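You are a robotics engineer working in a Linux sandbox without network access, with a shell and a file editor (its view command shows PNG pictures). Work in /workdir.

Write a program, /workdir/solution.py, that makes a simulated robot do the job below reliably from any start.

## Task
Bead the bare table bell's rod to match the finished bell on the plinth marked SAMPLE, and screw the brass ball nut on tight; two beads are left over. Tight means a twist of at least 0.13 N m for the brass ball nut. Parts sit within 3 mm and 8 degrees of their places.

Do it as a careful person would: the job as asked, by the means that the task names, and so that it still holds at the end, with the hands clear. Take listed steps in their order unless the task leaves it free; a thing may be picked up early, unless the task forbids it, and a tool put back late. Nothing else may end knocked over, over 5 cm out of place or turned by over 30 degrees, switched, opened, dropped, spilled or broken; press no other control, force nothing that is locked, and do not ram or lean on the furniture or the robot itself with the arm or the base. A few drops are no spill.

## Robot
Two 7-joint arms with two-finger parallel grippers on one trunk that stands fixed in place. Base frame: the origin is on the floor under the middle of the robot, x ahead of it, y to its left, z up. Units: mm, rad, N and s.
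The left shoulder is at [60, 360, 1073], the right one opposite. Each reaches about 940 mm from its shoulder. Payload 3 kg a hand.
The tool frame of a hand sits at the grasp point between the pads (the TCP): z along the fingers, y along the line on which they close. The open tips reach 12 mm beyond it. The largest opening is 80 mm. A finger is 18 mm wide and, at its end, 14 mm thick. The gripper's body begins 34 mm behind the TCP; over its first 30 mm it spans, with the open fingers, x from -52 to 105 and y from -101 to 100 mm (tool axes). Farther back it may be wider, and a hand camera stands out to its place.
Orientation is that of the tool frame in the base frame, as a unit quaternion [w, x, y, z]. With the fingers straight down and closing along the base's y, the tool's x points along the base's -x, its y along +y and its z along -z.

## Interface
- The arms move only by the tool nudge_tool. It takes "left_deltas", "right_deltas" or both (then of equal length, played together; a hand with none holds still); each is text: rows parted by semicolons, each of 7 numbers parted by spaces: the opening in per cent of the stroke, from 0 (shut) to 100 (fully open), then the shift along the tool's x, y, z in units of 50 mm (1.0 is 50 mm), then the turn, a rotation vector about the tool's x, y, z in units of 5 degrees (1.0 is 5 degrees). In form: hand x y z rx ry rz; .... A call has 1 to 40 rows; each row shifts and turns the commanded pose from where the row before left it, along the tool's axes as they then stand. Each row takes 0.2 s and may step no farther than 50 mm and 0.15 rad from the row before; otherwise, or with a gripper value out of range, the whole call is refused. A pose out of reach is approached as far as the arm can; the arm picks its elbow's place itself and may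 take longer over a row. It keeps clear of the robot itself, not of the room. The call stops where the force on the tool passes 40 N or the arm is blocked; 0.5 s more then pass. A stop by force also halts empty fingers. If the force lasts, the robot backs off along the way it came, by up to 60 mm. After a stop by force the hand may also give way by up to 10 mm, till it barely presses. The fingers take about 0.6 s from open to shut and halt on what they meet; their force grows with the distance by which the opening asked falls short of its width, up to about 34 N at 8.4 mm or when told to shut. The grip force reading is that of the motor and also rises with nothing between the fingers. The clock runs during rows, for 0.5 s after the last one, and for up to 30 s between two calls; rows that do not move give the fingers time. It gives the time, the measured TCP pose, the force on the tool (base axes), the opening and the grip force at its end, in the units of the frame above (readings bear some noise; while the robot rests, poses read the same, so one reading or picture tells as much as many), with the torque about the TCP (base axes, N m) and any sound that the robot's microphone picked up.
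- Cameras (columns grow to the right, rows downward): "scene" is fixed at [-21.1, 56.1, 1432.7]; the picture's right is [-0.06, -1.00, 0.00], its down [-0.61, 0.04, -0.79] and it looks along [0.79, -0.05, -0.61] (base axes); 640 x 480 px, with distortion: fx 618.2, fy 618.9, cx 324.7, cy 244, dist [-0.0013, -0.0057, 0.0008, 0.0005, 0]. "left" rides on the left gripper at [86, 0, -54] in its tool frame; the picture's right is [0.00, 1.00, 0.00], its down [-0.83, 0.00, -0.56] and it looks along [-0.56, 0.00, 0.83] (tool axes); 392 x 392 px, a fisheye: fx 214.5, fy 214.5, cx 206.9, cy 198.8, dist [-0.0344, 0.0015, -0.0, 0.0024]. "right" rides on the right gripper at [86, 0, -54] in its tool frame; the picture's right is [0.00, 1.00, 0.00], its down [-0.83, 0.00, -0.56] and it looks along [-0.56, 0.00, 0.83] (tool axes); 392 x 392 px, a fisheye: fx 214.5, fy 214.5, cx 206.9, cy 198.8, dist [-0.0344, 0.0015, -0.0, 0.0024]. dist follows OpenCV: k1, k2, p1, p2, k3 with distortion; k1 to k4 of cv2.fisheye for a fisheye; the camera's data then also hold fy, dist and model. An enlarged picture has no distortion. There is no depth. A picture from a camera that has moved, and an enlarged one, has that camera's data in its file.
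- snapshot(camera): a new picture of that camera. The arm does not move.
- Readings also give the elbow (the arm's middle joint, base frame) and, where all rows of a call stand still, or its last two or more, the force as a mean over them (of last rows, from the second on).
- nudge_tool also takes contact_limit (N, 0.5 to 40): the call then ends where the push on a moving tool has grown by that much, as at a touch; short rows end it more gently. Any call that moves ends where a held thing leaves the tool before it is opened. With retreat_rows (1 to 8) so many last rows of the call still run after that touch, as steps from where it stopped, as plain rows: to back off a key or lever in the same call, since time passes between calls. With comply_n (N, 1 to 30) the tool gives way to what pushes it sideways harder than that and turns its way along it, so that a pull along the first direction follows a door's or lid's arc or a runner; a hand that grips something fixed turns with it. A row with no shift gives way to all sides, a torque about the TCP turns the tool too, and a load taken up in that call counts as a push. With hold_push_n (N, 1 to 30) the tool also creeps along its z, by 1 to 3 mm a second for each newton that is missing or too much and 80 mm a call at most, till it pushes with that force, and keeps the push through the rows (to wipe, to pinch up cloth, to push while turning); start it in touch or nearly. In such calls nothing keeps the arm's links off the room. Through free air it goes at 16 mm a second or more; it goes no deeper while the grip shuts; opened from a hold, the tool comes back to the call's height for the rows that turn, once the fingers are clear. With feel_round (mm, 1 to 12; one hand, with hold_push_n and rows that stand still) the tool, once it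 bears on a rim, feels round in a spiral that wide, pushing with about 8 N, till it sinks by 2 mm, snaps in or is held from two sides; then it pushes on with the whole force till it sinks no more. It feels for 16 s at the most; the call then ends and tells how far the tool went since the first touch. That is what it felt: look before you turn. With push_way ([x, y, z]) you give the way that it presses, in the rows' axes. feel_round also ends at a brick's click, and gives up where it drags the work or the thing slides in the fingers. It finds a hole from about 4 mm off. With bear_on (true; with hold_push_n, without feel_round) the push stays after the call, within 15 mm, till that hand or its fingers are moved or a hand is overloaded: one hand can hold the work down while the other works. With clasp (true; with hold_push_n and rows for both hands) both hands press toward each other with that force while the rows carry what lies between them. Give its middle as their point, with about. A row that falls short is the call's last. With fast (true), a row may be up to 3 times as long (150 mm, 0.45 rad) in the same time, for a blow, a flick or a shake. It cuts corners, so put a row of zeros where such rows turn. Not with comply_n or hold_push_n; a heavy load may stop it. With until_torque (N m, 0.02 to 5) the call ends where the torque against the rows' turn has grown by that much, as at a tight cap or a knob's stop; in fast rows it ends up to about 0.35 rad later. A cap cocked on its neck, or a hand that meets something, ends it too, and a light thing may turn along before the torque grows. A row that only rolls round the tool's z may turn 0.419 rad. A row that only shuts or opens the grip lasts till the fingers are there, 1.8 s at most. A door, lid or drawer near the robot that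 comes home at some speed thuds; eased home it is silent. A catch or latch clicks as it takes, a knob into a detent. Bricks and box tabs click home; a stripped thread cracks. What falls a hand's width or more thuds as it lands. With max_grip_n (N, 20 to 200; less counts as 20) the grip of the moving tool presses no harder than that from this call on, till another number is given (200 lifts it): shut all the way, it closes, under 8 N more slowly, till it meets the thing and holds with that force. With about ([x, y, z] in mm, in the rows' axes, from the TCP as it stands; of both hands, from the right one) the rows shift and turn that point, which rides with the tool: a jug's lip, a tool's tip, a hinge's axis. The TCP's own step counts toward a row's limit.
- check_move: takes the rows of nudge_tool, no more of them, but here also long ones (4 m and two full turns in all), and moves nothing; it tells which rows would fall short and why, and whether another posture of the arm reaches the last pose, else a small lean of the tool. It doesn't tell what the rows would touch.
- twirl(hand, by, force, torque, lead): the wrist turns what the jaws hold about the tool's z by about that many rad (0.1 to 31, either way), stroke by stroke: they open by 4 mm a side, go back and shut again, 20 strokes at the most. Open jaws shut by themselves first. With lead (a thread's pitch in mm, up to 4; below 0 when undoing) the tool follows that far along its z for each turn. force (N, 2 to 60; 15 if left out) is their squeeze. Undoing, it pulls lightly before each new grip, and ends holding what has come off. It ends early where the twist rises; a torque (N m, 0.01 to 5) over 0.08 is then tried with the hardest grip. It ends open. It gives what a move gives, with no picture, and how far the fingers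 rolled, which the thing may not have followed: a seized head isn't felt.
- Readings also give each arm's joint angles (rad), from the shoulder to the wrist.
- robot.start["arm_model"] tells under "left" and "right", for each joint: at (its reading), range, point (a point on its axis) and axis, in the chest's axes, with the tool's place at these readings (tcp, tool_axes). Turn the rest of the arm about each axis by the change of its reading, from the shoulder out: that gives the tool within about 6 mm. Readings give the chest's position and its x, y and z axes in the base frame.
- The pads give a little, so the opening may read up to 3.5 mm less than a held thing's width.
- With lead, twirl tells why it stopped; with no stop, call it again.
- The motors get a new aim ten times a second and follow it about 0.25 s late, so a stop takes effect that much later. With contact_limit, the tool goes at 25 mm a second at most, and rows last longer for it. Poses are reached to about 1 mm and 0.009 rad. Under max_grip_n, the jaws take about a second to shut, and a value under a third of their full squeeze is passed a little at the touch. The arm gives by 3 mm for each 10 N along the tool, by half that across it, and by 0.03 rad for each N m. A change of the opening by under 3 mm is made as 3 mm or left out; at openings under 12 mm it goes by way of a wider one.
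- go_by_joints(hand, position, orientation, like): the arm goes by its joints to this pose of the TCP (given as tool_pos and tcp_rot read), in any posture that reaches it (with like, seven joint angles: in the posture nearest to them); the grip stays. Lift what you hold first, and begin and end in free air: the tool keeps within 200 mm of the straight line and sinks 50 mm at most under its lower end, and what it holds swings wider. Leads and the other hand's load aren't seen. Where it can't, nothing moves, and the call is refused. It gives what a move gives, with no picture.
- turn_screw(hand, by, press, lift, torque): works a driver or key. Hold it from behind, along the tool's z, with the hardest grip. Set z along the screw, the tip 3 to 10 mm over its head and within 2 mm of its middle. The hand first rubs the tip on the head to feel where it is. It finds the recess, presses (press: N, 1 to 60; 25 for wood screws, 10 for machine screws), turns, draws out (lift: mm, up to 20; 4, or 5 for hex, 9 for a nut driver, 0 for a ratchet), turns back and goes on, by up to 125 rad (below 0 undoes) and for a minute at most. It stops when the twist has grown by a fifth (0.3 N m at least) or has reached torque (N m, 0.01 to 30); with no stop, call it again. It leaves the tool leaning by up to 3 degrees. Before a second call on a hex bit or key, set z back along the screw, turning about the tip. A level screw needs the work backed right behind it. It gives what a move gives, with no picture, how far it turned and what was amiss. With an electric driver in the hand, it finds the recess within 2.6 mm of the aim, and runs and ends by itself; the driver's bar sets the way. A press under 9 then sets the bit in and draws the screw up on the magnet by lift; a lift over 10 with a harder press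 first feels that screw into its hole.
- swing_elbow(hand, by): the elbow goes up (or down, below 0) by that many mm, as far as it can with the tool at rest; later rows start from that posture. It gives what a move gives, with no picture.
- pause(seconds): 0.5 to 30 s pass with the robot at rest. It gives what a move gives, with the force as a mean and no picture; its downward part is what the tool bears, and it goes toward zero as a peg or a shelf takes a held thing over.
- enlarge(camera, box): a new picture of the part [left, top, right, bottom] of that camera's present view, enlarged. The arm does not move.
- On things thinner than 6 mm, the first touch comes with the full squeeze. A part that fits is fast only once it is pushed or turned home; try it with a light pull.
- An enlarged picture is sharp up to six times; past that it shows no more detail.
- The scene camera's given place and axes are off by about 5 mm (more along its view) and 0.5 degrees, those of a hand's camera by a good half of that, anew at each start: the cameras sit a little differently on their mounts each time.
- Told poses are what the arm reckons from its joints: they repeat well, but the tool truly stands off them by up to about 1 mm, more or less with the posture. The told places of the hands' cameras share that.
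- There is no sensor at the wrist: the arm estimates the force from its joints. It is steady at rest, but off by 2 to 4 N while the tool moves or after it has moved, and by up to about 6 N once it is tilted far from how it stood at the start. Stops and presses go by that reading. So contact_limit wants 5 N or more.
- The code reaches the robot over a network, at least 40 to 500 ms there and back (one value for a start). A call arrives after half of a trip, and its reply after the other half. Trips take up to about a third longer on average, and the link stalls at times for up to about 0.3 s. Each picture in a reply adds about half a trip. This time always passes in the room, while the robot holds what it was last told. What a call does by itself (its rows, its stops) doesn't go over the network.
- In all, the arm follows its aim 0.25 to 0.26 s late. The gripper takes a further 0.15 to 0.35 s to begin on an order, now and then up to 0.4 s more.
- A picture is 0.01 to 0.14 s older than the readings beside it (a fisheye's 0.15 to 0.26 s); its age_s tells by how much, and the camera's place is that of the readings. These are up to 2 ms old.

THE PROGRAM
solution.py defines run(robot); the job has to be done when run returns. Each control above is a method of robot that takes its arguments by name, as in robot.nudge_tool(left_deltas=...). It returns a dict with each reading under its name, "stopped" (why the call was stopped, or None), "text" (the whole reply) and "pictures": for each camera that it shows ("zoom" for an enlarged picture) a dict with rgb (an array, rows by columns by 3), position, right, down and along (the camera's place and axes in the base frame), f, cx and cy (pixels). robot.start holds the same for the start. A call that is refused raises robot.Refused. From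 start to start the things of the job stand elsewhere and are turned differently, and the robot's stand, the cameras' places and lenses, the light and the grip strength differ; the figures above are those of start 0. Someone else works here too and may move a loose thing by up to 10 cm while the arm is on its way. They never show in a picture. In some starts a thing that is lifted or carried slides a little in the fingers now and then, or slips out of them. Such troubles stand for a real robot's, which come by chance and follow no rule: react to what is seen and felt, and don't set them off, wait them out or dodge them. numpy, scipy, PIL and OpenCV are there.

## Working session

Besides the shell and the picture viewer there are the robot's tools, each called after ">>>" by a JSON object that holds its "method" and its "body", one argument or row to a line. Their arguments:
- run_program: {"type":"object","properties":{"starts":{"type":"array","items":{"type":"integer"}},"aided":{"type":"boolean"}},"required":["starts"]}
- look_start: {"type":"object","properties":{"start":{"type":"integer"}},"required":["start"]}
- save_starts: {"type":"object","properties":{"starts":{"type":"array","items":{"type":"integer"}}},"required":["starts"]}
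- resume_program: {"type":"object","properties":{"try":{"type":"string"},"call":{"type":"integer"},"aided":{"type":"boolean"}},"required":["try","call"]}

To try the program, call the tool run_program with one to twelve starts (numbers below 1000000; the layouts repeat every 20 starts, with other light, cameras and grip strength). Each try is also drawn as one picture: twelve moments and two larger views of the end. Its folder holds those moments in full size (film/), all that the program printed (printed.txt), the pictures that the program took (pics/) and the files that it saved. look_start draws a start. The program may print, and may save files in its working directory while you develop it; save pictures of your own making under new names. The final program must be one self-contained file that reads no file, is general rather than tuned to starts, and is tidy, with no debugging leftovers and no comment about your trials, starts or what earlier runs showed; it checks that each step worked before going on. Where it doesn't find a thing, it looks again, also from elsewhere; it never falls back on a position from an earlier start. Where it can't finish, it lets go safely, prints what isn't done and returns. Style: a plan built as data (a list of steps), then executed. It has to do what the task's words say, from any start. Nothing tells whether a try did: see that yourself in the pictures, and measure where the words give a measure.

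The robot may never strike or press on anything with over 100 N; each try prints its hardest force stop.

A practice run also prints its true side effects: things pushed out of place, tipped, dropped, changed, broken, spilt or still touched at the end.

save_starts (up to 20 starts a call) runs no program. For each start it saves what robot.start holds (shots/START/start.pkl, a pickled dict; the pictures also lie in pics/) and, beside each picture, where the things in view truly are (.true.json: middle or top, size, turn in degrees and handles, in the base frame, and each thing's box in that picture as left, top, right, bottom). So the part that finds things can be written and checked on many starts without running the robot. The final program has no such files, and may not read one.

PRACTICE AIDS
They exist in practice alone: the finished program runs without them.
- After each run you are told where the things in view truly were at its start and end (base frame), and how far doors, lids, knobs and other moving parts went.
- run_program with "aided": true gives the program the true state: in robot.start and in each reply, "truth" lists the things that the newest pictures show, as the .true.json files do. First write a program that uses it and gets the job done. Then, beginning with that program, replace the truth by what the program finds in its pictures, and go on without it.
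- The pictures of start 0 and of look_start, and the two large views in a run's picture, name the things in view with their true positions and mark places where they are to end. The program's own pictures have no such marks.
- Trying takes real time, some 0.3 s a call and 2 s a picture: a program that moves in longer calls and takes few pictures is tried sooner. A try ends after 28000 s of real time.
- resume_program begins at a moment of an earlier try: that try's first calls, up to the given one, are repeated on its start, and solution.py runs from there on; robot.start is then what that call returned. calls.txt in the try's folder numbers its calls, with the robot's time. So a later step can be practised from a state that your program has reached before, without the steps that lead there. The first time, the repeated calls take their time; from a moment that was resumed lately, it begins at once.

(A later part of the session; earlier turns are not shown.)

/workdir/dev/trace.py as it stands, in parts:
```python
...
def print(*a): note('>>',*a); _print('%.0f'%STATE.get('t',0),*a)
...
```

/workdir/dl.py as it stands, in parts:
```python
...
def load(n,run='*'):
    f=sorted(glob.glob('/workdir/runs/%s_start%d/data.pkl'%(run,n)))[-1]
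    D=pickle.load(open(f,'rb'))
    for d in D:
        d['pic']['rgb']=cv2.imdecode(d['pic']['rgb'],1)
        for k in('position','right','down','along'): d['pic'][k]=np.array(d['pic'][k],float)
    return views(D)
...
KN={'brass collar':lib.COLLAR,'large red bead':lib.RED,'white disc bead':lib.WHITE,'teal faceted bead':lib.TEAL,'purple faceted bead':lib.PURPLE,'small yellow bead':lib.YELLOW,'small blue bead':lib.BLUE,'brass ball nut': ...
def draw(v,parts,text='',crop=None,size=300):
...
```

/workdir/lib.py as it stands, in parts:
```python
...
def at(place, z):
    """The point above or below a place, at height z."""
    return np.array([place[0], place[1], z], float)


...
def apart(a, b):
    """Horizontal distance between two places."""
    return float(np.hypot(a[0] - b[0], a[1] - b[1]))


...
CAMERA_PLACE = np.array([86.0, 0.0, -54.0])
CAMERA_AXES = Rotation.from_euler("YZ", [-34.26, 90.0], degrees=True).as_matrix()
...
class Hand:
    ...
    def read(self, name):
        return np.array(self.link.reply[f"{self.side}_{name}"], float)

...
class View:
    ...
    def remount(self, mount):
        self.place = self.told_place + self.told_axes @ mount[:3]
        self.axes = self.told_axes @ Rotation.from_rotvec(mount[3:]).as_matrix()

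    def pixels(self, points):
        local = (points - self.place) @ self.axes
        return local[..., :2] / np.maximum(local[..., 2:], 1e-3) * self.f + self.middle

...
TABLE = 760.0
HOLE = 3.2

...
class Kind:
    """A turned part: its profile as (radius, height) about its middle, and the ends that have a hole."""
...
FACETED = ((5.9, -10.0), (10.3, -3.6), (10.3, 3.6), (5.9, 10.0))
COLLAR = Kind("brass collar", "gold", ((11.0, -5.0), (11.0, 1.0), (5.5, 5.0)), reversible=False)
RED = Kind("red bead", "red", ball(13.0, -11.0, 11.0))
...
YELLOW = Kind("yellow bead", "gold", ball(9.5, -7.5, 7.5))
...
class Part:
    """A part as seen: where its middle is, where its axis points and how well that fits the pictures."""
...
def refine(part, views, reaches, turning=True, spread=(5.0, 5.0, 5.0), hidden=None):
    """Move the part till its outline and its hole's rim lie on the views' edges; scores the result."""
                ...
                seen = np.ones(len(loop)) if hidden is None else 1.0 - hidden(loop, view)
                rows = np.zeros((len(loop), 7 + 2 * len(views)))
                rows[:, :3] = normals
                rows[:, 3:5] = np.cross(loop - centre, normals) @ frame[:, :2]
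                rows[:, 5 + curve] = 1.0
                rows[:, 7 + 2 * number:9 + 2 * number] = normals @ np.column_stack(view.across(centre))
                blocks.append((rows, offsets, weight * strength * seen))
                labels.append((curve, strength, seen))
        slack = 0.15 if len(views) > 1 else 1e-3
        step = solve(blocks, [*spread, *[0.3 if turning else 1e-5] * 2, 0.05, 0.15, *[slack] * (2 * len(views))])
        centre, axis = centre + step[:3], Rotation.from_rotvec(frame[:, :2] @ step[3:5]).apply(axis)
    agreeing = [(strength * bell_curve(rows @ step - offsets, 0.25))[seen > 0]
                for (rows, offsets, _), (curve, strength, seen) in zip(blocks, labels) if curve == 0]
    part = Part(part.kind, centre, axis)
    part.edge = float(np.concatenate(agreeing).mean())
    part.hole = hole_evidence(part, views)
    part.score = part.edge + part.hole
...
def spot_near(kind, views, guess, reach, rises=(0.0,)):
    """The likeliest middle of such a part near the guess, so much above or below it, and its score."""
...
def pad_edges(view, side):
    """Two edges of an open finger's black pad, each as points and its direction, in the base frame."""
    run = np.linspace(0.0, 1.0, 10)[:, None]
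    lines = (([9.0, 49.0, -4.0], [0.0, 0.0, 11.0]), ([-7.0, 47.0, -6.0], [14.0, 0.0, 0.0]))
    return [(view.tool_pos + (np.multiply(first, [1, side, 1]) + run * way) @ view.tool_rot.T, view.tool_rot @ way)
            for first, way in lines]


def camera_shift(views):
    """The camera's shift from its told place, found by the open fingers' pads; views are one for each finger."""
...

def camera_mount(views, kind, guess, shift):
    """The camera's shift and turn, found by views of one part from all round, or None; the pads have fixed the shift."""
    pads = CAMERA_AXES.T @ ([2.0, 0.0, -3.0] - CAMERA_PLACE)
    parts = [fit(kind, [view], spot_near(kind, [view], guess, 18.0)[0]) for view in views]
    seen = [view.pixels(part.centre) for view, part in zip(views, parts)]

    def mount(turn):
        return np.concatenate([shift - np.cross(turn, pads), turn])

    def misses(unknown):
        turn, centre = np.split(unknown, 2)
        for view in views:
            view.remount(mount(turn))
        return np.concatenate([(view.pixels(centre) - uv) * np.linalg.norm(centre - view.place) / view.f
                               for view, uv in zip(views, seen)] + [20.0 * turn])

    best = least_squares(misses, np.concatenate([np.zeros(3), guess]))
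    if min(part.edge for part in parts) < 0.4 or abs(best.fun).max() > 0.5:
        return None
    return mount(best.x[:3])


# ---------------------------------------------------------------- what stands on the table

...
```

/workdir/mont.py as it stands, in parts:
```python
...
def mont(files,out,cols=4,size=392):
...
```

```bash
cd /workdir && head -c 28000 src/f_job.py
```

```text
# ---------------------------------------------------------------- the job

PARKED = {"left": Pose(np.array([380.0, 520.0, 1080.0]), 0.0), "right": Pose(np.array([380.0, -520.0, 1080.0]), 0.0)}
SURVEYS = (((370, -170, 0), (370, 170, 0), (570, 170, 0), (570, -170, 0)),  # x, y and yaw of the right hand
           ((450, -200, 60), (450, 80, 70), (640, 120, 190), (720, -150, 170)))
SURVEY_HEIGHT = 1050.0
SURVEY_TILES = ([47, 92, 207, 252], [207, 92, 367, 252])
HOVER = ROD_TIP + 33.0
TOUCH = 8.0
THREAD_PITCH = 0.8
NUT_OPENING = 30.5
NUT_DEPTH = 4.5  # of the nut's middle below the TCP
TIGHT = 0.15  # a little more than is asked for


def to_tool(part, view):
    return Part(part.kind, view.tool_rot.T @ (part.centre - view.tool_pos), view.tool_rot.T @ part.axis)


def from_tool(part, view):
    return Part(part.kind, view.tool_pos + view.tool_rot @ part.centre, view.tool_rot @ part.axis)


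def in_fingers(held, view, spread):
    """The held part as the view shows it between the pads, in the tool's frame."""
    def behind_pads(points, _):
        return abs((points - view.tool_pos) @ view.tool_rot[:, 1]) > 0.75 * held.kind.radius

    starts = [Part(held.kind, held.centre + [0.0, 0.0, slide], held.axis) for slide in (0.0, -3.0, 3.0)]
    seen = max((refine(from_tool(start, view), [view], (2.0, 1.2, 0.8, 0.6), held.kind is not NUT, spread, behind_pads)
                for start in starts[:3 if spread[2] > 1 else 1]), key=lambda part: part.score)
    if seen.edge < 0.3:
        raise Trouble(f"the {held.kind.name} does not show in the fingers")
    return to_tool(seen, view)


class Job:
    """What is known of the table, and the steps of the work."""

    def __init__(self, robot):
        self.link = Link(robot)
        self.left, self.right = Hand(self.link, "left"), Hand(self.link, "right")
        self.bell = self.sample = self.board = None
        self.overview, self.sightings, self.surveys = [], [], 0
        self.order = ()
        self.offered = 0  # how many parts have been brought to the rod
        self.nut_height = None
        self.way_out = None  # for the left hand, while it is at the bell

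    # ---- looking

    def place_camera(self, side):
        """Find where a hand's camera sits by its own pads, and park the hand."""
        hand = getattr(self, side)
        shift = camera_shift([hand.picture(hand.pos + hand.rot @ [9.0, 47.0 * way, -3.0], 12.0) for way in (-1, 1)])
        hand.travel(PARKED[side]._replace(yaw=0.0 if shift is not None else hand.yaw + 20.0))
        if shift is None:
            raise Trouble(f"the {side} camera does not show the pads")
        hand.mount[:3] = shift

    def aim_camera(self, hand):
        """Find how a hand's camera is turned, by views of a coloured bead from all round and from straight above."""
        beads = [s for s in self.sightings if s.kinds[0].colour in HUES and hand.span(s.place) < RIGHT_REACH - 60.0]
        for bead in beads[:3]:
            poses = self.round_poses(hand, bead.place)
            poses.append(poses[-1]._replace(pos=poses[-1].pos + 70.0 * heading(poses[-1].yaw)))
            views = []
            for pose in poses:
                hand.travel(pose)
                views.append(hand.picture(bead.place, 30.0))
            if (mount := camera_mount(views, bead.kinds[0], bead.place, hand.mount[:3])) is not None:
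                hand.mount, hand.aimed = mount, True
                return
        self.survey()
        raise Trouble(f"the {hand.side} camera could not be aimed")

    def round_poses(self, hand, place):
        """Three poses from which the camera sees the place from three sides."""
        turns = np.array([-110.0, 0.0, 110.0]) * np.sign(hand.middle_yaw(place) - hand.yaw + 1e-3)
        return [Pose(at(place, LOOKOUT), hand.middle_yaw(place) + turn) for turn in turns]

    def survey(self):
        """Look over the whole table, each time from other places, for the bells, the board and the loose parts."""
        hand = self.use(self.right)
        self.overview = []
        for x, y, yaw in SURVEYS[self.surveys % len(SURVEYS)]:
            hand.travel(Pose(np.array([x, y, SURVEY_HEIGHT]), yaw))
            self.overview += [hand.enlarge(box) for box in SURVEY_TILES]
        self.surveys += 1
        self.read_overview()

    def read_overview(self):
        for view in self.overview:
            view.remount(self.right.mount)
        bells, board = find_bells(self.overview), find_board(self.overview)
        self.board = self.board if board is None else board
        if bells is None or self.board is None:
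            raise Trouble("the two bells and the board are not all in sight")
        self.bell, self.sample = bells
        self.sightings = sight_parts(self.overview, bells)

    def learn_table(self):
        self.survey()
        self.aim_camera(self.right)
        self.read_overview()

    def watch_bell(self, views):
        """Follow the bare bell if the views show it elsewhere; tells whether they show it at all."""
        feet = [foot for foot, score in bell_peaks(views, self.bell, 130.0) if score > 0.6 and apart(foot, self.sample) > 70.0]
        if feet and apart(feet[0], self.bell) > 4.0:
            self.bell = feet[0]
        return bool(feet)

    def find_bell(self):
        """Look for the bare bell round its last place, and then all over the table."""
        for pose in self.round_poses(self.right, self.bell):
            self.right.travel(pose)
            if self.watch_bell([self.right.picture(self.bell, 140.0)]):
                return
        self.survey()

    def ground(self, middle, views=(), ignored=(), reach=130.0):
        return Ground(middle, reach, self.board, (self.bell, self.sample), views, ignored)

    def stack_views(self, foot):
        """Two views of a bell's beads, from the side of the robot."""
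        hand, views = self.use(self.right), []
        toward = bearing(foot - at(SHOULDER["right"], 0.0))
        for yaw in toward + (np.array([-40.0, 40.0]) + 25.0 * (self.surveys % 2)):
            hand.travel(Pose(at(foot, LOOKOUT + 20.0) - 90.0 * heading(yaw), yaw))
            views.append(hand.picture(foot + 75.0 * UP, 95.0))
        return views

    def read_sample(self):
        views = self.stack_views(self.sample)
        self.order, showing = read_beads(views, self.sample)
        if showing < 0.3:
            self.survey()
            raise Trouble("the sample's beads do not show plainly")
        print("The sample has, from the bottom:", ", ".join(kind.name for kind in self.order))

    def look_at(self, sighting):
        """A close look from three sides: the hand that reaches the place, the part that lies there or None, wide views."""
        hand = self.use(self.right if self.right.span(sighting.place) < RIGHT_REACH else self.left)
        if not hand.aimed:
            self.aim_camera(hand)
        close, wide = [], []
        for pose in self.round_poses(hand, sighting.place):
            hand.travel(pose)
            close.append(hand.picture(sighting.place, 36.0))
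            wide.append(hand.picture(sighting.place, 130.0))
        self.watch_bell(wide)
        parts = []
        for kind in sighting.kinds:
            centre, score = spot_near(kind, close, at(sighting.place, TABLE + kind.foot), 18.0, np.arange(0.0, 25.0, 3.0))
            parts += [fit(kind, close, centre)] if score > 0.25 else []
        part = max(parts, key=lambda part: part.score, default=None)
        return hand, (part if part and part.score > 0.45 else None), wide

    def find(self, kind):
        """A loose part of that kind, the hand that reaches it and the ground round it."""
        for again in range(3):
            if again:
                self.survey()
            for sighting in [s for s in self.sightings if kind in s.kinds]:
                if min(hand.span(sighting.place) for hand in (self.left, self.right)) > RIGHT_REACH:
                    continue
                hand, part, views = self.look_at(sighting)
                self.sightings.remove(sighting)
                if part and part.kind is kind:
                    ground = self.ground(part.centre, views, [part])
                    return hand, self.steadied(part), ground
                if part:
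                    self.sightings.insert(0, Sighting([part.kind], part.centre))
        raise Trouble(f"no {kind.name} is in sight")

    def steadied(self, part):
        """A part that seems to stand on the table or the board does so exactly."""
        floor = min((TABLE, BOARD_TOP), key=lambda z: abs(part.centre[2] - part.kind.foot - z))
        if between(part.axis, UP) < UPRIGHT and abs(part.centre[2] - part.kind.foot - floor) < 2.5:
            return Part(part.kind, at(part.centre, floor + part.kind.foot))
        return part

    # ---- handling the parts

    def use(self, hand):
        """Park the other hand."""
        other = self.left if hand is self.right else self.right
        if apart(other.pos, PARKED[other.side].pos) > 20.0 and self.way_out is None:
            other.travel(PARKED[other.side])
        return hand

    def pick(self, hand, part, ground):
        """Take the part and lift it."""
        name = part.kind.name
        grasp = first_in_reach(hand, grasps(hand, part, ground), lambda g: (at_height(g.pose, LOOKOUT), g.pose), f"take the {name}")
        hand.opening = grasp.opening
        hand.travel(at_height(grasp.pose, LOOKOUT))
        for lift, step in ((28.0, 5.0), (0.0, 3.0)):
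            if hand.move(at_height(grasp.pose, grasp.pose.pos[2] + lift), touch=TOUCH, step=step):
                hand.blocked.append(grasp.pose)
                self.sightings.insert(0, Sighting([part.kind], part.centre))
                raise Trouble(f"something is in the way to the {name}")
            if not lift:
                hand.settle(grasp.pose)
            view = hand.picture(part.centre, 18.0)
            seen = refine(part, [view], (2.0, 1.2, 0.8), turning=False, spread=(0.02, 0.02, 3.0))
            if seen.edge < 0.3 or abs(seen.centre[2] - part.centre[2]) > 3.0:
                raise Trouble(f"the {name} is no longer where it was")
        hand.grip(0.0)
        if not -5.0 < hand.width - 2 * part.kind.radius < 1.5:
            raise Trouble(f"the fingers did not close on the {name}")
        hand.taken, hand.held = grasp.pose, to_tool(seen, view)
        view = hand.picture(part.centre, 18.0)
        hand.held = in_fingers(to_tool(seen, view), view, (3.0, 3.0, 0.02))
        hand.rise()

    def put(self, hand, pose):
        """Lower the held part to the pose, or till it touches, and leave it there."""
        hand.travel(at_height(pose, LOOKOUT))
        hand.go(at_height(pose, pose.pos[2] + 12.0), touch=TOUCH, step=5.0)
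        hand.move(pose, touch=TOUCH, step=1.5)
        place, kind = hand.pos + hand.rot @ hand.held.centre, hand.held.kind
        self.let_go(hand)
        self.sightings.insert(0, Sighting([kind], place))
        hand.rise()

    def let_go(self, hand):
        hand.held = None
        hand.grip(hand.width + 11.0)

    def stand_up(self, hand):
        """Set the held part down upright where the right hand can take it."""
        middle, views = at(self.board.mean(axis=0), BOARD_TOP), []
        for pose in self.round_poses(hand, middle):
            hand.travel(pose._replace(tilt=0.0))
            views.append(hand.picture(middle, 130.0))
        self.watch_bell(views)
        options = settings(hand, self.ground(middle, views, reach=195.0), self.board)
        self.put(hand, first_in_reach(hand, options, lambda pose: (at_height(pose, LOOKOUT), pose), "set the part down"))

    def fetch(self, kind):
        """Get a part of that kind into the right hand, standing straight."""
        for _ in range(6):
            hand, part, ground = self.find(kind)
            self.pick(hand, part, ground)
            if hand is self.right and between(part.axis, UP) < UPRIGHT and between(hand.held.axis, -UP) < UPRIGHT:
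                return
            self.stand_up(hand)
        raise Trouble(f"the {kind.name} will not stand up")

    # ---- the rod

    def sight_rod(self, bare, choose_yaw):
        """Hover over the rod: its tip, the yaw to work in, and the last view."""
        hand = self.right
        for _ in range(3):
            yaw = choose_yaw(self.ground(self.bell))
            turns = np.array([120.0, 60.0, 0.0]) * np.sign(hand.middle_yaw(self.bell) - yaw + 1e-3)
            hand.travel(Pose(at(self.bell, LOOKOUT), yaw + turns[0]))
            views = []
            for turn in turns:
                hand.go(Pose(at(self.bell, HOVER), yaw + turn))
                views.append(hand.picture(at(self.bell, ROD_TIP + 10.0), 32.0))
            if (tip := find_rod(views, self.bell, min(bare, 20.0))) is not None:
                self.bell = at(tip, TABLE)
                return tip, yaw, views[-1]
            self.find_bell()
        raise Trouble("the rod is not in sight")

    def offer(self, count, choose_yaw):
        """Bring the held part's hole over the rod's tip and a little way on; returns how far."""
        hand = self.right
        bare = ROD_TIP - TABLE - BELL_HEIGHT - sum(kind.height for kind in self.order[:count - 1]) - 1.5
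        tip, yaw, view = self.sight_rod(bare, choose_yaw)
        held = hand.held = in_fingers(hand.held, view, (0.02, 0.02, 3.0))
        if between(held.axis, -UP) > UPRIGHT:
            raise Trouble(f"the {held.kind.name} has turned in the fingers")
        self.offered = count
        for aside in (0.0, 1.5, -1.5, 3.0, -3.0):
            meeting = tip - attitude(yaw) @ (held.centre + held.kind.end(-1) * held.axis + [aside, 0.0, 0.0])
            hand.go(Pose(meeting + 3.0 * UP, yaw), step=8.0)
            hand.settle(Pose(meeting + 3.0 * UP, yaw))
            hand.move(Pose(meeting - 6.0 * UP, yaw), touch=6.0, step=1.2)
            if (depth := meeting[2] - hand.pos[2]) > 1.8:
                return depth
            hand.go(at_height(hand.pose, meeting[2] + 3.0))
        raise Trouble(f"the {held.kind.name} does not go on the rod")

    def thread(self, count):
        """Put the sample's bead of that number on the rod."""
        hand, bead = self.right, stacked(self.order[:count], self.bell)[-1]
        if self.offered == count and self.shows_on_rod(count):
            return
        self.fetch(bead.kind)
        lowest = max(ROD_TIP - 26.0, bead.centre[2] - bead.kind.foot + FINGER_TIP + 2.0,
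                     bead.centre[2] + hand.held.centre[2] + 1.5)
        self.offer(count, lambda ground: max(yaws(hand, self.bell, 10.0)[1:-1], key=lambda yaw: min(
            ground.room(Pose(at(self.bell, lowest), yaw)), 20.0) - 0.01 * abs(yaw - hand.middle_yaw(self.bell))))
        hand.move(at_height(hand.pose, lowest), touch=TOUCH, step=3.0)
        if bell_scores([hand.picture(self.bell + 25.0 * UP, 55.0)], self.bell[None])[0] < 0.5:
            raise Trouble("the bell is no longer under the bead")
        self.let_go(hand)
        if not self.shows_on_rod(count):
            raise Trouble(f"the {bead.kind.name} does not show on the rod")

    def shows_on_rod(self, count):
        """Whether the part of that number sits on the rod where it belongs."""
        hand, part = self.right, stacked((*self.order, NUT)[:count], self.bell)[-1]
        yaw = hand.yaw if apart(hand.pos, self.bell) < 10.0 else hand.middle_yaw(self.bell)
        hand.travel(Pose(at(self.bell, LOOKOUT) - 50.0 * heading(yaw), yaw))
        seen = refine(part, [hand.picture(part.centre, 22.0)], (2.0, 1.2, 0.8), turning=False, spread=(0.7, 0.7, 2.0))
        return seen.edge > 0.3 and abs(seen.centre[2] - part.centre[2]) < 3.0

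    def compare(self):
        order, showing = read_beads(self.stack_views(self.bell), self.bell)
        print(order, showing)

    # ---- the nut

    def nut_seat(self):
        return stacked((*self.order, NUT), self.bell)[-1].centre

    def nut_arc(self, ground):
        return free_arc(ground, self.nut_seat() + (NUT_DEPTH - 4.0) * UP, yaws(self.right, self.bell, 5.0))

    def screw(self, angle):
        """Press the gripped nut down, turn it and open the fingers."""
        hand, count = self.right, int(np.ceil(angle / 23.0))
        start = hand.yaw
        stopped = (hand.nudge([[0.0] * 6] * 4, hold_push_n=8.0)
                   or hand.nudge([[0.0] * 5 + [angle / count]] * count, -angle, hold_push_n=8.0))
        hand.held = None
        hand.grip(NUT_OPENING)
        self.nut_height = max(self.nut_height - THREAD_PITCH * (start - hand.yaw) / 360.0, self.nut_seat()[2])
        if stopped:
            raise Trouble(f"turning the nut was stopped: {stopped}")

    def reach_for_nut(self, yaw):
        pose = Pose(at(self.bell, self.nut_height + NUT_DEPTH), yaw)
        self.right.go(pose)
        self.right.settle(pose, 0.5)

    def start_nut(self):
        hand = self.right
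        self.fetch(NUT)
        self.offer(THREADED + 1, lambda ground: self.nut_arc(ground)[1])
        self.nut_height = hand.pos[2] - hand.held.centre[2]
        self.screw(hand.yaw - self.nut_arc(self.ground(self.bell))[0])

    def run_nut_down(self):
        """Turn the nut to just short of the beads; the push keeps the bell from turning along."""
        hand, (low, high) = self.right, self.nut_arc(self.ground(self.bell))
        while (angle := 360.0 * (self.nut_height - self.nut_seat()[2] - 0.3) / THREAD_PITCH) > 20.0:
            self.reach_for_nut(high)
            hand.grip(0.0)
            if not -5.0 < hand.width - 2 * NUT.radius < 1.5:
                raise Trouble("the fingers did not close on the nut")
            self.screw(min(angle, high - low))

    def hold_bell(self):
        """Grip the bell from the side with the left hand."""
        self.survey()
        hand = self.use(self.left)
        ground = self.ground(self.bell, self.overview, reach=325.0)
        high, before, grip = first_in_reach(hand, side_grips(ground, self.bell), lambda poses: poses, "hold the bell")
        hand.opening = STROKE
        hand.go(high)
        self.way_out = (before, high)
        hand.go(before, touch=10.0, step=5.0)
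        hand.go(grip, touch=TOUCH, step=3.0)
        hand.grip(0.0)
        if not 38.0 < hand.width < 50.0:
            raise Trouble("the fingers did not close on the bell")

    def release_bell(self):
        if self.way_out is not None:
            self.left.grip(STROKE)
            for pose in self.way_out[self.left.pos[2] > self.way_out[0].pos[2] + 5.0:]:
                self.left.go(pose, step=20.0)
            self.way_out = None
            self.left.travel(PARKED["left"])

    def tighten(self):
        """Hold the bell and turn the nut till the twist is reached."""
        hand = self.right
        self.hold_bell()
        yaw = hand.wrist_yaw(self.bell, self.left.pose.yaw) + 30.0
        hand.opening = NUT_OPENING
        hand.travel(Pose(at(self.bell, LOOKOUT), yaw - 30.0))
        hand.go(Pose(at(self.bell, self.nut_height + NUT_DEPTH), yaw - 30.0), touch=TOUCH, step=4.0)
        for _ in range(20):
            self.reach_for_nut(yaw)
            reply = self.link.call("twirl", hand="right", by=1.0, force=60.0, torque=TIGHT, lead=THREAD_PITCH)
            print(reply["stopped"], hand.pose, hand.width)
            if "twist" in (reply["stopped"] or ""):
                break
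        else:
            raise Trouble("the nut does not get tight")
        hand.grip(NUT_OPENING)
        hand.travel(PARKED["right"])
        self.release_bell()

    # ---- after trouble, and at the end

    def clear_hands(self):
        """Put back what is held, let go of everything else and lift the hands."""
        for hand in (self.right, self.left):
            if hand.held and hand.width > 5.0:
                self.put(hand, hand.taken)
            elif hand.opening == 0.0 and not (hand is self.left and self.way_out):
                self.let_go(hand)
            if hand is self.right or self.way_out is None:
                hand.rise()
        self.release_bell()

    def park(self):
        self.clear_hands()
        for hand in (self.right, self.left):
            hand.travel(PARKED[hand.side])


Step = namedtuple("Step", "name action arguments tries")
PLAN = [Step("place the left camera", Job.place_camera, ("left",), 3),
        Step("place the right camera", Job.place_camera, ("right",), 3),
        Step("look over the table", Job.learn_table, (), 3),
        Step("read the sample", Job.read_sample, (), 3),
        *(Step(f"thread bead {count}", Job.thread, (count,), 6) for count in range(1, THREADED + 1)),
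        Step("compare the beads with the sample", Job.compare, (), 2),
        Step("start the nut", Job.start_nut, (), 6),
        Step("run the nut down", Job.run_nut_down, (), 3),
        Step("tighten the nut", Job.tighten, (), 4)]


def carry_out(job, step, errors):
    """Try a step till it works; tells whether it did."""
    for again in range(step.tries):
        try:
            if again:
                job.clear_hands()
            step.action(job, *step.arguments)
            return True
        except errors as trouble:
            print(f"{step.name}: {trouble}")
    return False


def run(robot):
    job, errors = Job(robot), (Trouble, robot.Refused)
    undone = list(dropwhile(lambda step: carry_out(job, step, errors), PLAN))
    carry_out(job, Step("take the hands away", Job.park, (), 3), errors)
    print("Not done: " + "; ".join(step.name for step in undone) if undone else "The bell is beaded and its nut is tight.")
```

```bash
cd /workdir; cat build.py dev/trace.py lg.sh dl.py truth.py mont.py
```

```text
import sys,glob
parts=sorted(glob.glob('/workdir/src/*.py'))
extra=sys.argv[1:]
s=''.join(open(p).read() for p in parts)
open('/workdir/lib.py','w').write(s)
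for e in extra: s+='\n\n'+open(e).read()
open('/workdir/solution.py','w').write(s)
import pickle,time,sys,traceback
np.set_printoptions(precision=2,suppress=True,linewidth=200)
DATA=[]; LOG=[]; STATE={}
def note(*a):
    s=' '.join(str(x) for x in a); LOG.append('%6.1f #%d %s'%(STATE.get('t',0),len(DATA),s))
class Spy:
    def __init__(s,robot): s._r=robot
    def __getattr__(s,k):
        a=getattr(s._r,k)
        if not callable(a) or k in('Refused','check_move'): return a
        def f(**kw):
            z=a(**kw)
            if k=='enlarge':
                p=dict(z['pictures']['zoom']); p['rgb']=cv2.imencode('.png',p['rgb'])[1]; h=kw['camera']
                fr=sys._getframe(1); names=[]
                while fr: names.append(fr.f_code.co_name); fr=fr.f_back
                tag=[n for n in names if n not in('enlarge','picture','<listcomp>','w')][0]
                DATA.append(dict(tag=tag,hand=h,pic=p,truth=z.get('truth'),mount=getattr(STATE['job'],h).mount.copy()))
            else:
                STATE['t']=z.get('t',0)
                if z.get('stopped'): note('STOP',k,z['stopped'],z.get('right_tool_pos'),z.get('left_tool_pos'),z.get('right_force'),z.get('left_force'))
                snd=[l for l in z['text'].split('\n') if 'sound' in l.lower() or 'heard' in l.lower()]
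                if snd: note('SOUND',snd)
            return z
        return f
def fmt(x):
    if isinstance(x,Part): return '%s c%s a%s lean%.0f e%.2f h%.2f'%(x.kind.name,x.centre,x.axis,between(x.axis,np.sign(x.axis[2])*UP),getattr(x,'edge',-1),getattr(x,'hole',-1))
    if isinstance(x,Kind): return x.name
    if isinstance(x,Sighting): return '%s%s%.2f'%(x.kinds[0].colour,x.place.round(),x.score)
    if isinstance(x,Pose): return 'P(%s y%.0f t%.0f)'%(x.pos,x.yaw,x.tilt)
    if isinstance(x,(list,tuple)): return '['+', '.join(fmt(y) for y in x if not isinstance(y,View))+']'
    if isinstance(x,(float,np.floating)): return '%.2f'%x
    if isinstance(x,Hand): return x.side
    if isinstance(x,(Ground,View)): return ''
    return str(x)
def traced(fn,name,when=None):
    def w(*a,**k):
        caller=sys._getframe(1).f_code.co_name; t0=time.time()
        r=fn(*a,**k)
        if when is None or caller in when: note(name,'<'+caller,fmt(r) if name!='camera_mount' or r is None else np.r_[r[:3],np.degrees(r[3:])],'(%.1fs)'%(time.time()-t0) if time.time()-t0>1.5 else '')
        return r
    return w
G=globals()
for n,when in dict(camera_shift=None,camera_mount=None,find_bells=None,sight_parts=None,read_beads=None,find_rod=None,in_fingers=None,first_in_reach=None,free_arc=None,
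                   fit=('look_at',),refine=('pick','shows_on_rod','find_rod','<genexpr>x'),bell_scores=('thread',),bell_peaks=('watch_bell',)).items(): G[n]=traced(G[n],n,when)
for n in ('offer',): setattr(Job,n,traced(getattr(Job,n),n))
_init=Job.__init__
def init(self,robot): _init(self,robot); STATE['job']=self
Job.__init__=init
_grip=Hand.grip
def grip(self,o):
    _grip(self,o)
    if o==0: note('shut',self.side,self.width,self.read('finger_force'),self.pos)
Hand.grip=grip
_print=print
def print(*a): note('>>',*a); _print('%.0f'%STATE.get('t',0),*a)
_carry=carry_out
def carry_out(job,step,errors): note('==',step.name); return _carry(job,step,errors)
_run=run
def run(robot):
    try: _run(Spy(robot))
    except Exception: note(traceback.format_exc()); _print(traceback.format_exc()[-600:])
    finally:
        pickle.dump(DATA,open('data.pkl','wb')); open('log.txt','w').write('\n'.join(LOG)+'\n')
#!/bin/bash
# lg.sh run start [grep pattern]
f=$(ls -d /workdir/runs/$1*_start$2 | tail -1)
sed 's/the force on the tool changed by as much as was asked; the commanded pose now lies on the row.s line, as far along as the tool got/TOUCH/; s/  */ /g' $f/log.txt | grep -E "${3:-.}" | cut -c1-${W:-170}
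import pickle,cv2,numpy as np,glob
def load(n,run='*'):
    f=sorted(glob.glob('/workdir/runs/%s_start%d/data.pkl'%(run,n)))[-1]
    D=pickle.load(open(f,'rb'))
    for d in D:
        d['pic']['rgb']=cv2.imdecode(d['pic']['rgb'],1)
        for k in('position','right','down','along'): d['pic'][k]=np.array(d['pic'][k],float)
    return views(D)
import lib
class FH:
    def __init__(s): s.mount=np.zeros(6); s.casts=[]
def views(D):
    H={'left':FH(),'right':FH()}
    for d in D:
        if 'mount' in d: H[d['hand']].mount=d['mount']
        if d['tag']!='full': d['v']=lib.View(d['pic'],H[d['hand']])
    return D
def V(d): return d['v']
KN={'brass collar':lib.COLLAR,'large red bead':lib.RED,'white disc bead':lib.WHITE,'teal faceted bead':lib.TEAL,'purple faceted bead':lib.PURPLE,'small yellow bead':lib.YELLOW,'small blue bead':lib.BLUE,'brass ball nut':lib.NUT}
def draw(v,parts,text='',crop=None,size=300):
    im=cv2.resize(v.rgb[...,::-1],None,fx=3,fy=3,interpolation=cv2.INTER_CUBIC)
    for p in parts:
        L=[p.outline(v)]
        e=p.open_end(v)
        if e: L.append(p.place(lib.circle(lib.HOLE,p.kind.end(e[0]),16)))
        for l in L:
            for u in v.pixels(l): cv2.circle(im,(int(u[0]*3+1),int(u[1]*3+1)),1,(255,0,255),-1)
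    if crop:
        u=v.pixels(parts[0].centre)*3; r=int(3*crop*v.f/np.linalg.norm(parts[0].centre-v.place))
        im=cv2.getRectSubPix(im,(2*r,2*r),(float(u[0]),float(u[1])))
    im=cv2.resize(im,(size,size),interpolation=cv2.INTER_AREA)
    for i,t in enumerate(text.split('\n')): cv2.putText(im,t,(2,12+13*i),0,0.42,(0,0,0),3); cv2.putText(im,t,(2,12+13*i),0,0.42,(255,255,255),1)
    return im
import json,glob,numpy as np
def layout(i):
    T={}
    for f in glob.glob('/workdir/shots/%d/pics/*.true.json'%(i%20)):
        j=json.load(open(f)); j=j if isinstance(j,list) else j.get('things',j)
        for t in j: T[(t['name'],tuple(t['centre']))]=t
    return list(T.values())
import sys,cv2,numpy as np,os
def mont(files,out,cols=4,size=392):
    ims=[]
    for f in files:
        im=cv2.imread(f) if isinstance(f,str) else f
        s=size/max(im.shape[:2]); im=cv2.resize(im,None,fx=s,fy=s,interpolation=cv2.INTER_AREA if s<1 else cv2.INTER_CUBIC)
        c=np.zeros((size,size,3),np.uint8); c[:im.shape[0],:im.shape[1]]=im[:size,:size]
        if isinstance(f,str): cv2.putText(c,os.path.basename(f)[:-4],(3,14),0,0.5,(0,0,255),1)
        ims.append(c)
    while len(ims)%cols: ims.append(np.zeros((size,size,3),np.uint8))
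    cv2.imwrite(out,np.vstack([np.hstack(ims[i:i+cols]) for i in range(0,len(ims),cols)]))
if __name__=='__main__': mont(sys.argv[4:],sys.argv[1],int(sys.argv[2]),int(sys.argv[3]))
```

View /workdir/start0/pics/000_scene.png

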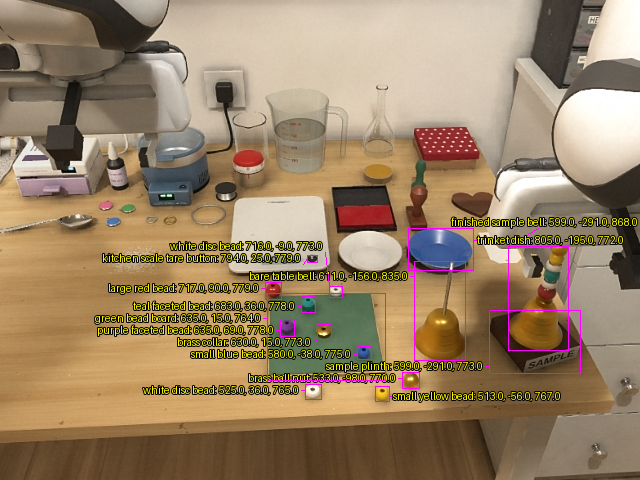

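```bash
cd /workdir && ls runs | tail -40 | tr '\n' ' '; echo; cat t_c2.py | head -60; python3 - <<'E'
import dl,collections
for n in (6,7):
    D=dl.load(n,'023'); print(n,[(k,len(list(g))) for k,g in __import__('itertools').groupby(d['tag']+':'+d['hand'][0] for d in D)][:30])
E
```

```text
002_start1 003_start1 004_start1 005_start1 006_start6 007_start6 008_start6 009_start6 010_start6 011_start6 012_start6 013_start6 014_start6 015_start6 016_start6 017_start21 017_start22 017_start23 017_start25 017_start31 017_start32 017_start33 017_start34 018_start40 018_start44 018_start47 018_start48 018_start49 018_start50 019_start47 019_start48 020_start48 021_start47 021_start48 021_start50 022_start47 022_start50 023_start6 023_start7 
from dl import *
from lib import *
from mont import mont
import sys
np.set_printoptions(precision=2,suppress=True,linewidth=160)
ims=[]
q=CAMERA_AXES.T@(np.array([2,0,-3.])-CAMERA_PLACE)
for n,kind in ((6,PURPLE),(7,None)):
    D=load(n,'023'); C=[d for d in D if d['tag']=='aim_camera'][:4]; shift=C[0]['mount'][:3]
    t=min([t for t in C[0]['truth'] if t['name'] in KN],key=lambda t:apart(t['centre'],C[0]['v'].tool_pos)); kind=KN[t['name']]; g=np.array(t['centre'],float)
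    print(n,t['name'],g,shift)
    for mode in('fit','upright'):
        P=[]
        for d in C:
            v=d['v']; v.remount(np.r_[shift,0,0,0]); c=spot_near(kind,[v],g,18)[0]
            p=fit(kind,[v],c) if mode=='fit' else refine(Part(kind,c),[v],(2,1.2,.8,.8),turning=False)
            P.append(v.pixels(p.centre)); 
            if mode=='fit': ims.append(draw(v,[p],'%.2f %.2f lean %.0f'%(p.edge,p.hole,between(p.axis,UP)),crop=16,size=300))
        for zfix in(0,1):
          def res(x):
            for d in C: d['v'].remount(np.r_[shift-np.cross(x[:3],q),x[:3]])
            return np.r_[np.concatenate([(d['v'].pixels(x[3:])-u)*np.linalg.norm(x[3:]-d['v'].place)/d['v'].f for d,u in zip(C,P)]),20*x[:3],zfix*10*(x[5]-g[2])]
          r=least_squares(res,np.r_[0,0,0,g]); print('  ',mode,zfix,np.degrees(r.x[:3]),r.x[3:]-g,r.fun[:8])
mont(ims,'v/a.png',4,300)
6 [('place_camera:l', 2), ('place_camera:r', 2), ('survey:r', 8), ('aim_camera:r', 4), ('stack_views:r', 2), ('look_at:r', 6), ('pick:r', 1), ('look_at:r', 6), ('pick:r', 1), ('look_at:r', 24), ('survey:r', 8), ('look_at:r', 6), ('pick:r', 1), ('look_at:r', 6), ('pick:r', 1), ('look_at:r', 6), ('pick:r', 1), ('look_at:r', 24), ('survey:r', 8), ('look_at:r', 6), ('pick:r', 3), ('sight_rod:r', 3), ('thread:r', 1), ('shows_on_rod:r', 1), ('look_at:r', 6), ('pick:r', 1), ('survey:r', 8), ('look_at:r', 6), ('pick:r', 2), ('survey:r', 8)]
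7 [('place_camera:l', 2), ('place_camera:r', 2), ('survey:r', 8), ('aim_camera:r', 4), ('stack_views:r', 2), ('look_at:r', 6), ('aim_camera:l', 4), ('look_at:l', 6), ('look_at:r', 6), ('pick:r', 3), ('sight_rod:r', 3), ('thread:r', 1), ('shows_on_rod:r', 1), ('look_at:r', 6), ('pick:r', 3), ('sight_rod:r', 3), ('thread:r', 1), ('shows_on_rod:r', 2), ('survey:r', 16), ('shows_on_rod:r', 1), ('look_at:r', 6), ('pick:r', 3), ('sight_rod:r', 3), ('thread:r', 1), ('shows_on_rod:r', 1), ('look_at:r', 6), ('pick:r', 3), ('sight_rod:r', 3), ('thread:r', 1), ('shows_on_rod:r', 1)]
```

```bash
cd /workdir && python3 - <<'E'
import re
def sub(path,a,b,n=1):
    s=open(path).read(); assert s.count(a)>=1,(path,a); open(path,'w').write(s.replace(a,b) if n==0 else s.replace(a,b,n))
sub('src/c_parts.py','([-7.0, 47.0, -6.0], [14.0','([-7.0, 47.0, -7.0], [14.0')
sub('src/c_parts.py','slack = 0.15 if','slack = 0.3 if')
sub('src/c_parts.py','HOLE = 3.2','HOLE = 3.7')
s=open('src/d_scene.py').read()
i=s.index('def camera_mount'); j=s.index('# ---------------------------------------------------------------- what stands')
s=s[:i]+'''def camera_mount(views, bead, shift):
    """The camera's shift and turn, by views of a standing bead from all round, or None; the pads have fixed the shift."""
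    pads = CAMERA_AXES.T @ ([2.0, 0.0, -3.0] - CAMERA_PLACE)
    parts = [refine(Part(bead.kind, spot_near(bead.kind, [view], bead.centre, 18.0)[0]), [view], (2.0, 1.2, 0.8, 0.8), False)
             for view in views]
    seen = [view.pixels(part.centre) for view, part in zip(views, parts)]

    def mount(turn):
        return np.concatenate([shift - np.cross(turn, pads), turn])

    def misses(unknown):
        turn, centre = unknown[:3], at(unknown[3:], bead.centre[2])
        for view in views:
            view.remount(mount(turn))
        return np.concatenate([(view.pixels(centre) - uv) * np.linalg.norm(centre - view.place) / view.f
                               for view, uv in zip(views, seen)] + [20.0 * turn])

    best = least_squares(misses, [0.0, 0.0, 0.0, *bead.centre[:2]])
    if min(part.edge for part in parts) < 0.5 or min(part.hole for part in parts) < 0.1 or abs(best.fun).max() > 0.8:
        return None
    return mount(best.x[:3])


'''+s[j:]
open('src/d_scene.py','w').write(s)
E
python3 build.py dev/trace.py; cat > t_c3.py <<'E'
from dl import *
from lib import *
import lib,sys
np.set_printoptions(precision=2,suppress=True,linewidth=160)
for n in (6,7):
    D=load(n,'023')
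    for hand in('right','left'):
        P=[d for d in D if d['tag']=='place_camera' and d['hand']==hand][:2]
        shift=camera_shift([d['v'] for d in P]); print(n,hand,'shift',shift)
        # every look_at triple as a calibration
        L=[d for d in D if d['tag']=='look_at' and d['hand']==hand]
        done=set()
        for k in range(0,len(L),6):
            C=L[k:k+6:2]
            T=[t for t in C[0]['truth'] if t['name'] in KN]
            if not T: continue
            t=min(T,key=lambda t:apart(t['centre'],C[0]['v'].tool_pos)); g=np.array(t['centre'],float)
            if apart(g,C[0]['v'].tool_pos)>8 or t['name'] in done: continue
            done.add(t['name'])
            vs=[d['v'] for d in C]
            for v in vs: v.remount(np.r_[shift,0,0,0])
            kind=KN[t['name']]
            ps=[refine(Part(kind,spot_near(kind,[v],g,18)[0]),[v],(2,1.2,.8,.8),False) for v in vs]
            m=camera_mount(vs,Part(kind,g),shift)
            print('  ',t['name'],g,None if m is None else np.degrees(m[3:]),'e',np.array([p.edge for p in ps]),'h',np.array([p.hole for p in ps]),'dz',np.array([p.centre[2]-g[2] for p in ps]))
E
python3 t_c3.py
```

```text
6 right shift [-1.82 -3.02 -0.83]
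   small yellow bead [473. -15. 767.] [ 0.14 -0.3  -0.2 ] e [0.96 0.95 0.92] h [0.28 0.28 0.28] dz [-11.98  -9.92 -10.84]
   brass ball nut [ 655. -178.  770.] None e [0.89 0.96 0.98] h [0. 0. 0.] dz [-4.38 -6.22 -6.23]
   brass collar [474. -97. 765.] None e [0.9  0.84 0.9 ] h [0.18 0.28 0.09] dz [3.23 3.07 3.38]
   large red bead [633. 150. 771.] [ 0.1  -0.29 -0.16] e [0.95 0.78 0.78] h [0.28 0.28 0.28] dz [-16.55  -9.46  -9.39]
   white disc bead [ 564. -101.  765.] [ 0.06 -0.31 -0.21] e [0.83 0.87 0.91] h [0.28 0.28 0.28] dz [-0.37  0.5   0.64]
6 left shift [-0.93  2.61 -3.99]
7 right shift [-0.11  1.19 -0.43]
   small yellow bead [420.  63. 767.] [ 0.09 -0.2  -0.13] e [0.97 0.96 0.97] h [0.28 0.28 0.28] dz [-12.69 -11.7  -11.32]
   brass collar [504. 223. 765.] [ 0.03 -0.18 -0.12] e [0.85 0.88 0.87] h [0.19 0.28 0.28] dz [1.16 1.84 0.95]
   large red bead [561. 211. 771.] [-0.04 -0.16 -0.17] e [0.8  0.79 0.77] h [0.28 0.28 0.28] dz [ -9.92 -10.79  -9.73]
   white disc bead [593. -24. 773.] [ 0.03 -0.18 -0.12] e [0.96 0.96 0.98] h [0.28 0.28 0.28] dz [1.12 1.93 2.14]
   teal faceted bead [643.  63. 770.] [ 0.01 -0.17 -0.13] e [0.77 0.66 0.81] h [0.28 0.28 0.28] dz [ 0.68 -2.72  0.12]
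   brass ball nut [482.  48. 779.] None e [0.88 0.9  0.72] h [0. 0. 0.] dz [-3.8  -2.61 -7.14]
7 left shift [ 1.47 -0.76 -4.87]
   brass ball nut [617. 183. 770.] None e [0.85 0.97 0.95] h [0. 0. 0.] dz [-3.9  -8.08 -8.41]
```

```bash
cd /workdir && python3 - <<'E'
def sub(path,a,b):
    s=open(path).read(); assert s.count(a)==1,(path,a); open(path,'w').write(s.replace(a,b))
sub('src/c_parts.py','((11.0, -5.0), (11.0, 1.0), (5.5, 5.0))','((11.0, -5.0), (11.0, 0.5), (10.2, 2.0), (8.0, 3.9), (4.5, 5.0))')
E
python3 build.py dev/trace.py; cat > t_p2.py <<'E'
from dl import *
from lib import *
from mont import mont
np.set_printoptions(precision=2,suppress=True,linewidth=160)
D=load(7,'023'); ims=[]
shift=camera_shift([d['v'] for d in D if d['tag']=='place_camera' and d['hand']=='right'])
turn=np.radians([.03,-.18,-.12]); pads = CAMERA_AXES.T @ ([2.0, 0.0, -3.0] - CAMERA_PLACE); m=np.r_[shift-np.cross(turn,pads),turn]
seen=set()
for i,d in enumerate(D):
    if d['tag']=='pick' and d['hand']=='right' and D[i-1]['tag']=='pick' and D[i+1]['tag']=='pick':
        v=d['v']; v.remount(m)
        t=min([t for t in d['truth'] if t['name'] in KN],key=lambda t:apart(t['centre'],v.tool_pos)); k=KN[t['name']]
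        if k in seen: continue
        seen.add(k); g=np.array(t['centre'],float)
        p=refine(Part(k,g),[v],(1.5,1,.8),False,(2,2,.02)); q=refine(Part(k,g),[v],(1.5,1,.8,.8),False,(9,9,9))
        print(k.name,p.centre-g,p.edge,q.centre-g,q.edge)
        ims.append(draw(v,[p],k.name,crop=16,size=450))
mont(ims,'v/a.png',3,450)
E
python3 t_p2.py
```

```text
brass collar [ 1.36 -0.46  0.  ] 0.7563542466434819 [2.38 0.14 0.97] 0.8384796870570609
red bead [ 1.18  0.06 -0.01] 0.44090080804297954 [-1.13 -1.08 -2.01] 0.7725288046362205
white disc [ 1.07 -0.09 -0.  ] 0.8726592300347319 [ 0.04 -0.52 -0.86] 0.8990842003324172
teal bead [ 0.96 -0.27  0.  ] 0.614807036249204 [2.48 0.09 0.93] 0.7225136588339139
yellow bead [ 0.53 -0.45  0.  ] 0.7548139748779303 [ 1.58 -0.34  0.8 ] 0.7964765258197494
ball nut [ 4.05 -1.54  0.01] 0.7044857826676706 [ 2.25 -0.75  0.76] 0.8859263897283483
```

View /workdir/v/a.png

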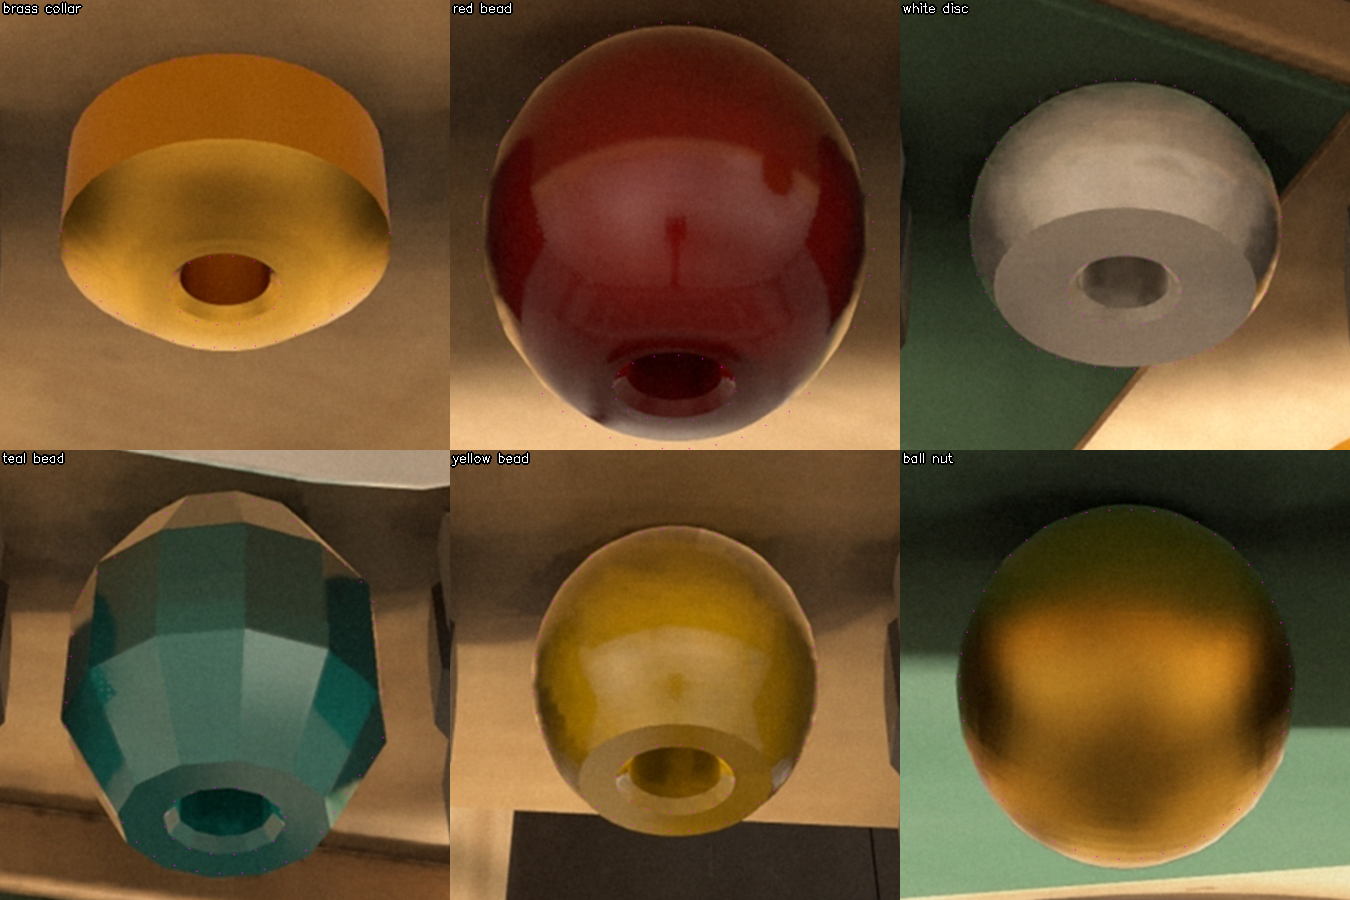

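```bash
cd /workdir && cat > t_p3.py <<'E'
from dl import *
from lib import *
np.set_printoptions(precision=2,suppress=True,linewidth=160)
def ell(R,top,end):
    c=top/np.sqrt(1-(end/R)**2); a=np.linspace(-1,1,13)*np.arccos(end/R); return tuple(zip(R*np.cos(a),c*np.sin(a)))
pads = CAMERA_AXES.T @ ([2.0, 0.0, -3.0] - CAMERA_PLACE)
S={}
for n,turn in((6,[.08,-.3,-.2]),(7,[.03,-.18,-.12])):
    D=load(n,'023'); shift=camera_shift([d['v'] for d in D if d['tag']=='place_camera' and d['hand']=='right'])
    turn=np.radians(turn);  m=np.r_[shift-np.cross(turn,pads),turn]
    for i,d in enumerate(D):
        if d['hand']=='right' and (d['tag']=='pick' and D[i+1]['tag']=='pick' or d['tag']=='look_at' and d['v'].f>1000):
            v=d['v']; v.remount(m); T=[t for t in d['truth'] if t['name'] in KN]
            if not T: continue
            t=min(T,key=lambda t:apart(t['centre'],v.tool_pos))
            if apart(t['centre'],v.tool_pos)<9: S.setdefault((KN[t['name']],d['tag']),[]).append((v,np.array(t['centre'],float)))
for k,opts in((RED,[(R,11,e) for R in(13,12.8,12.6) for e in(3.2,4.2,5.5)]),(YELLOW,[(R,7.5,e) for R in(9.5,9.3,9.1) for e in(5.2,5.8,6.3)])):
  for o in opts:
    K=Kind('x','red',ell(*o)); out=[]
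    for tag in('pick','look_at'):
        q=[(refine(Part(K,g),[v],(2,1.5,1,.8,.8),False,(9,9,9)),g) for v,g in S[k,tag][:9]]
        out+=[np.mean([p.edge for p,g in q]),np.mean([p.centre[2]-g[2] for p,g in q]),len(q)]
    print(k.name,o,np.array(out))
E
python3 t_p3.py
```

```text
Traceback (most recent call last):
  File "/workdir/t_p3.py", line 12, in <module>
    if d['hand']=='right' and (d['tag']=='pick' and D[i+1]['tag']=='pick' or d['tag']=='look_at' and d['v'].f>1000):
                                                    ~^^^^^
IndexError: list index out of range
```

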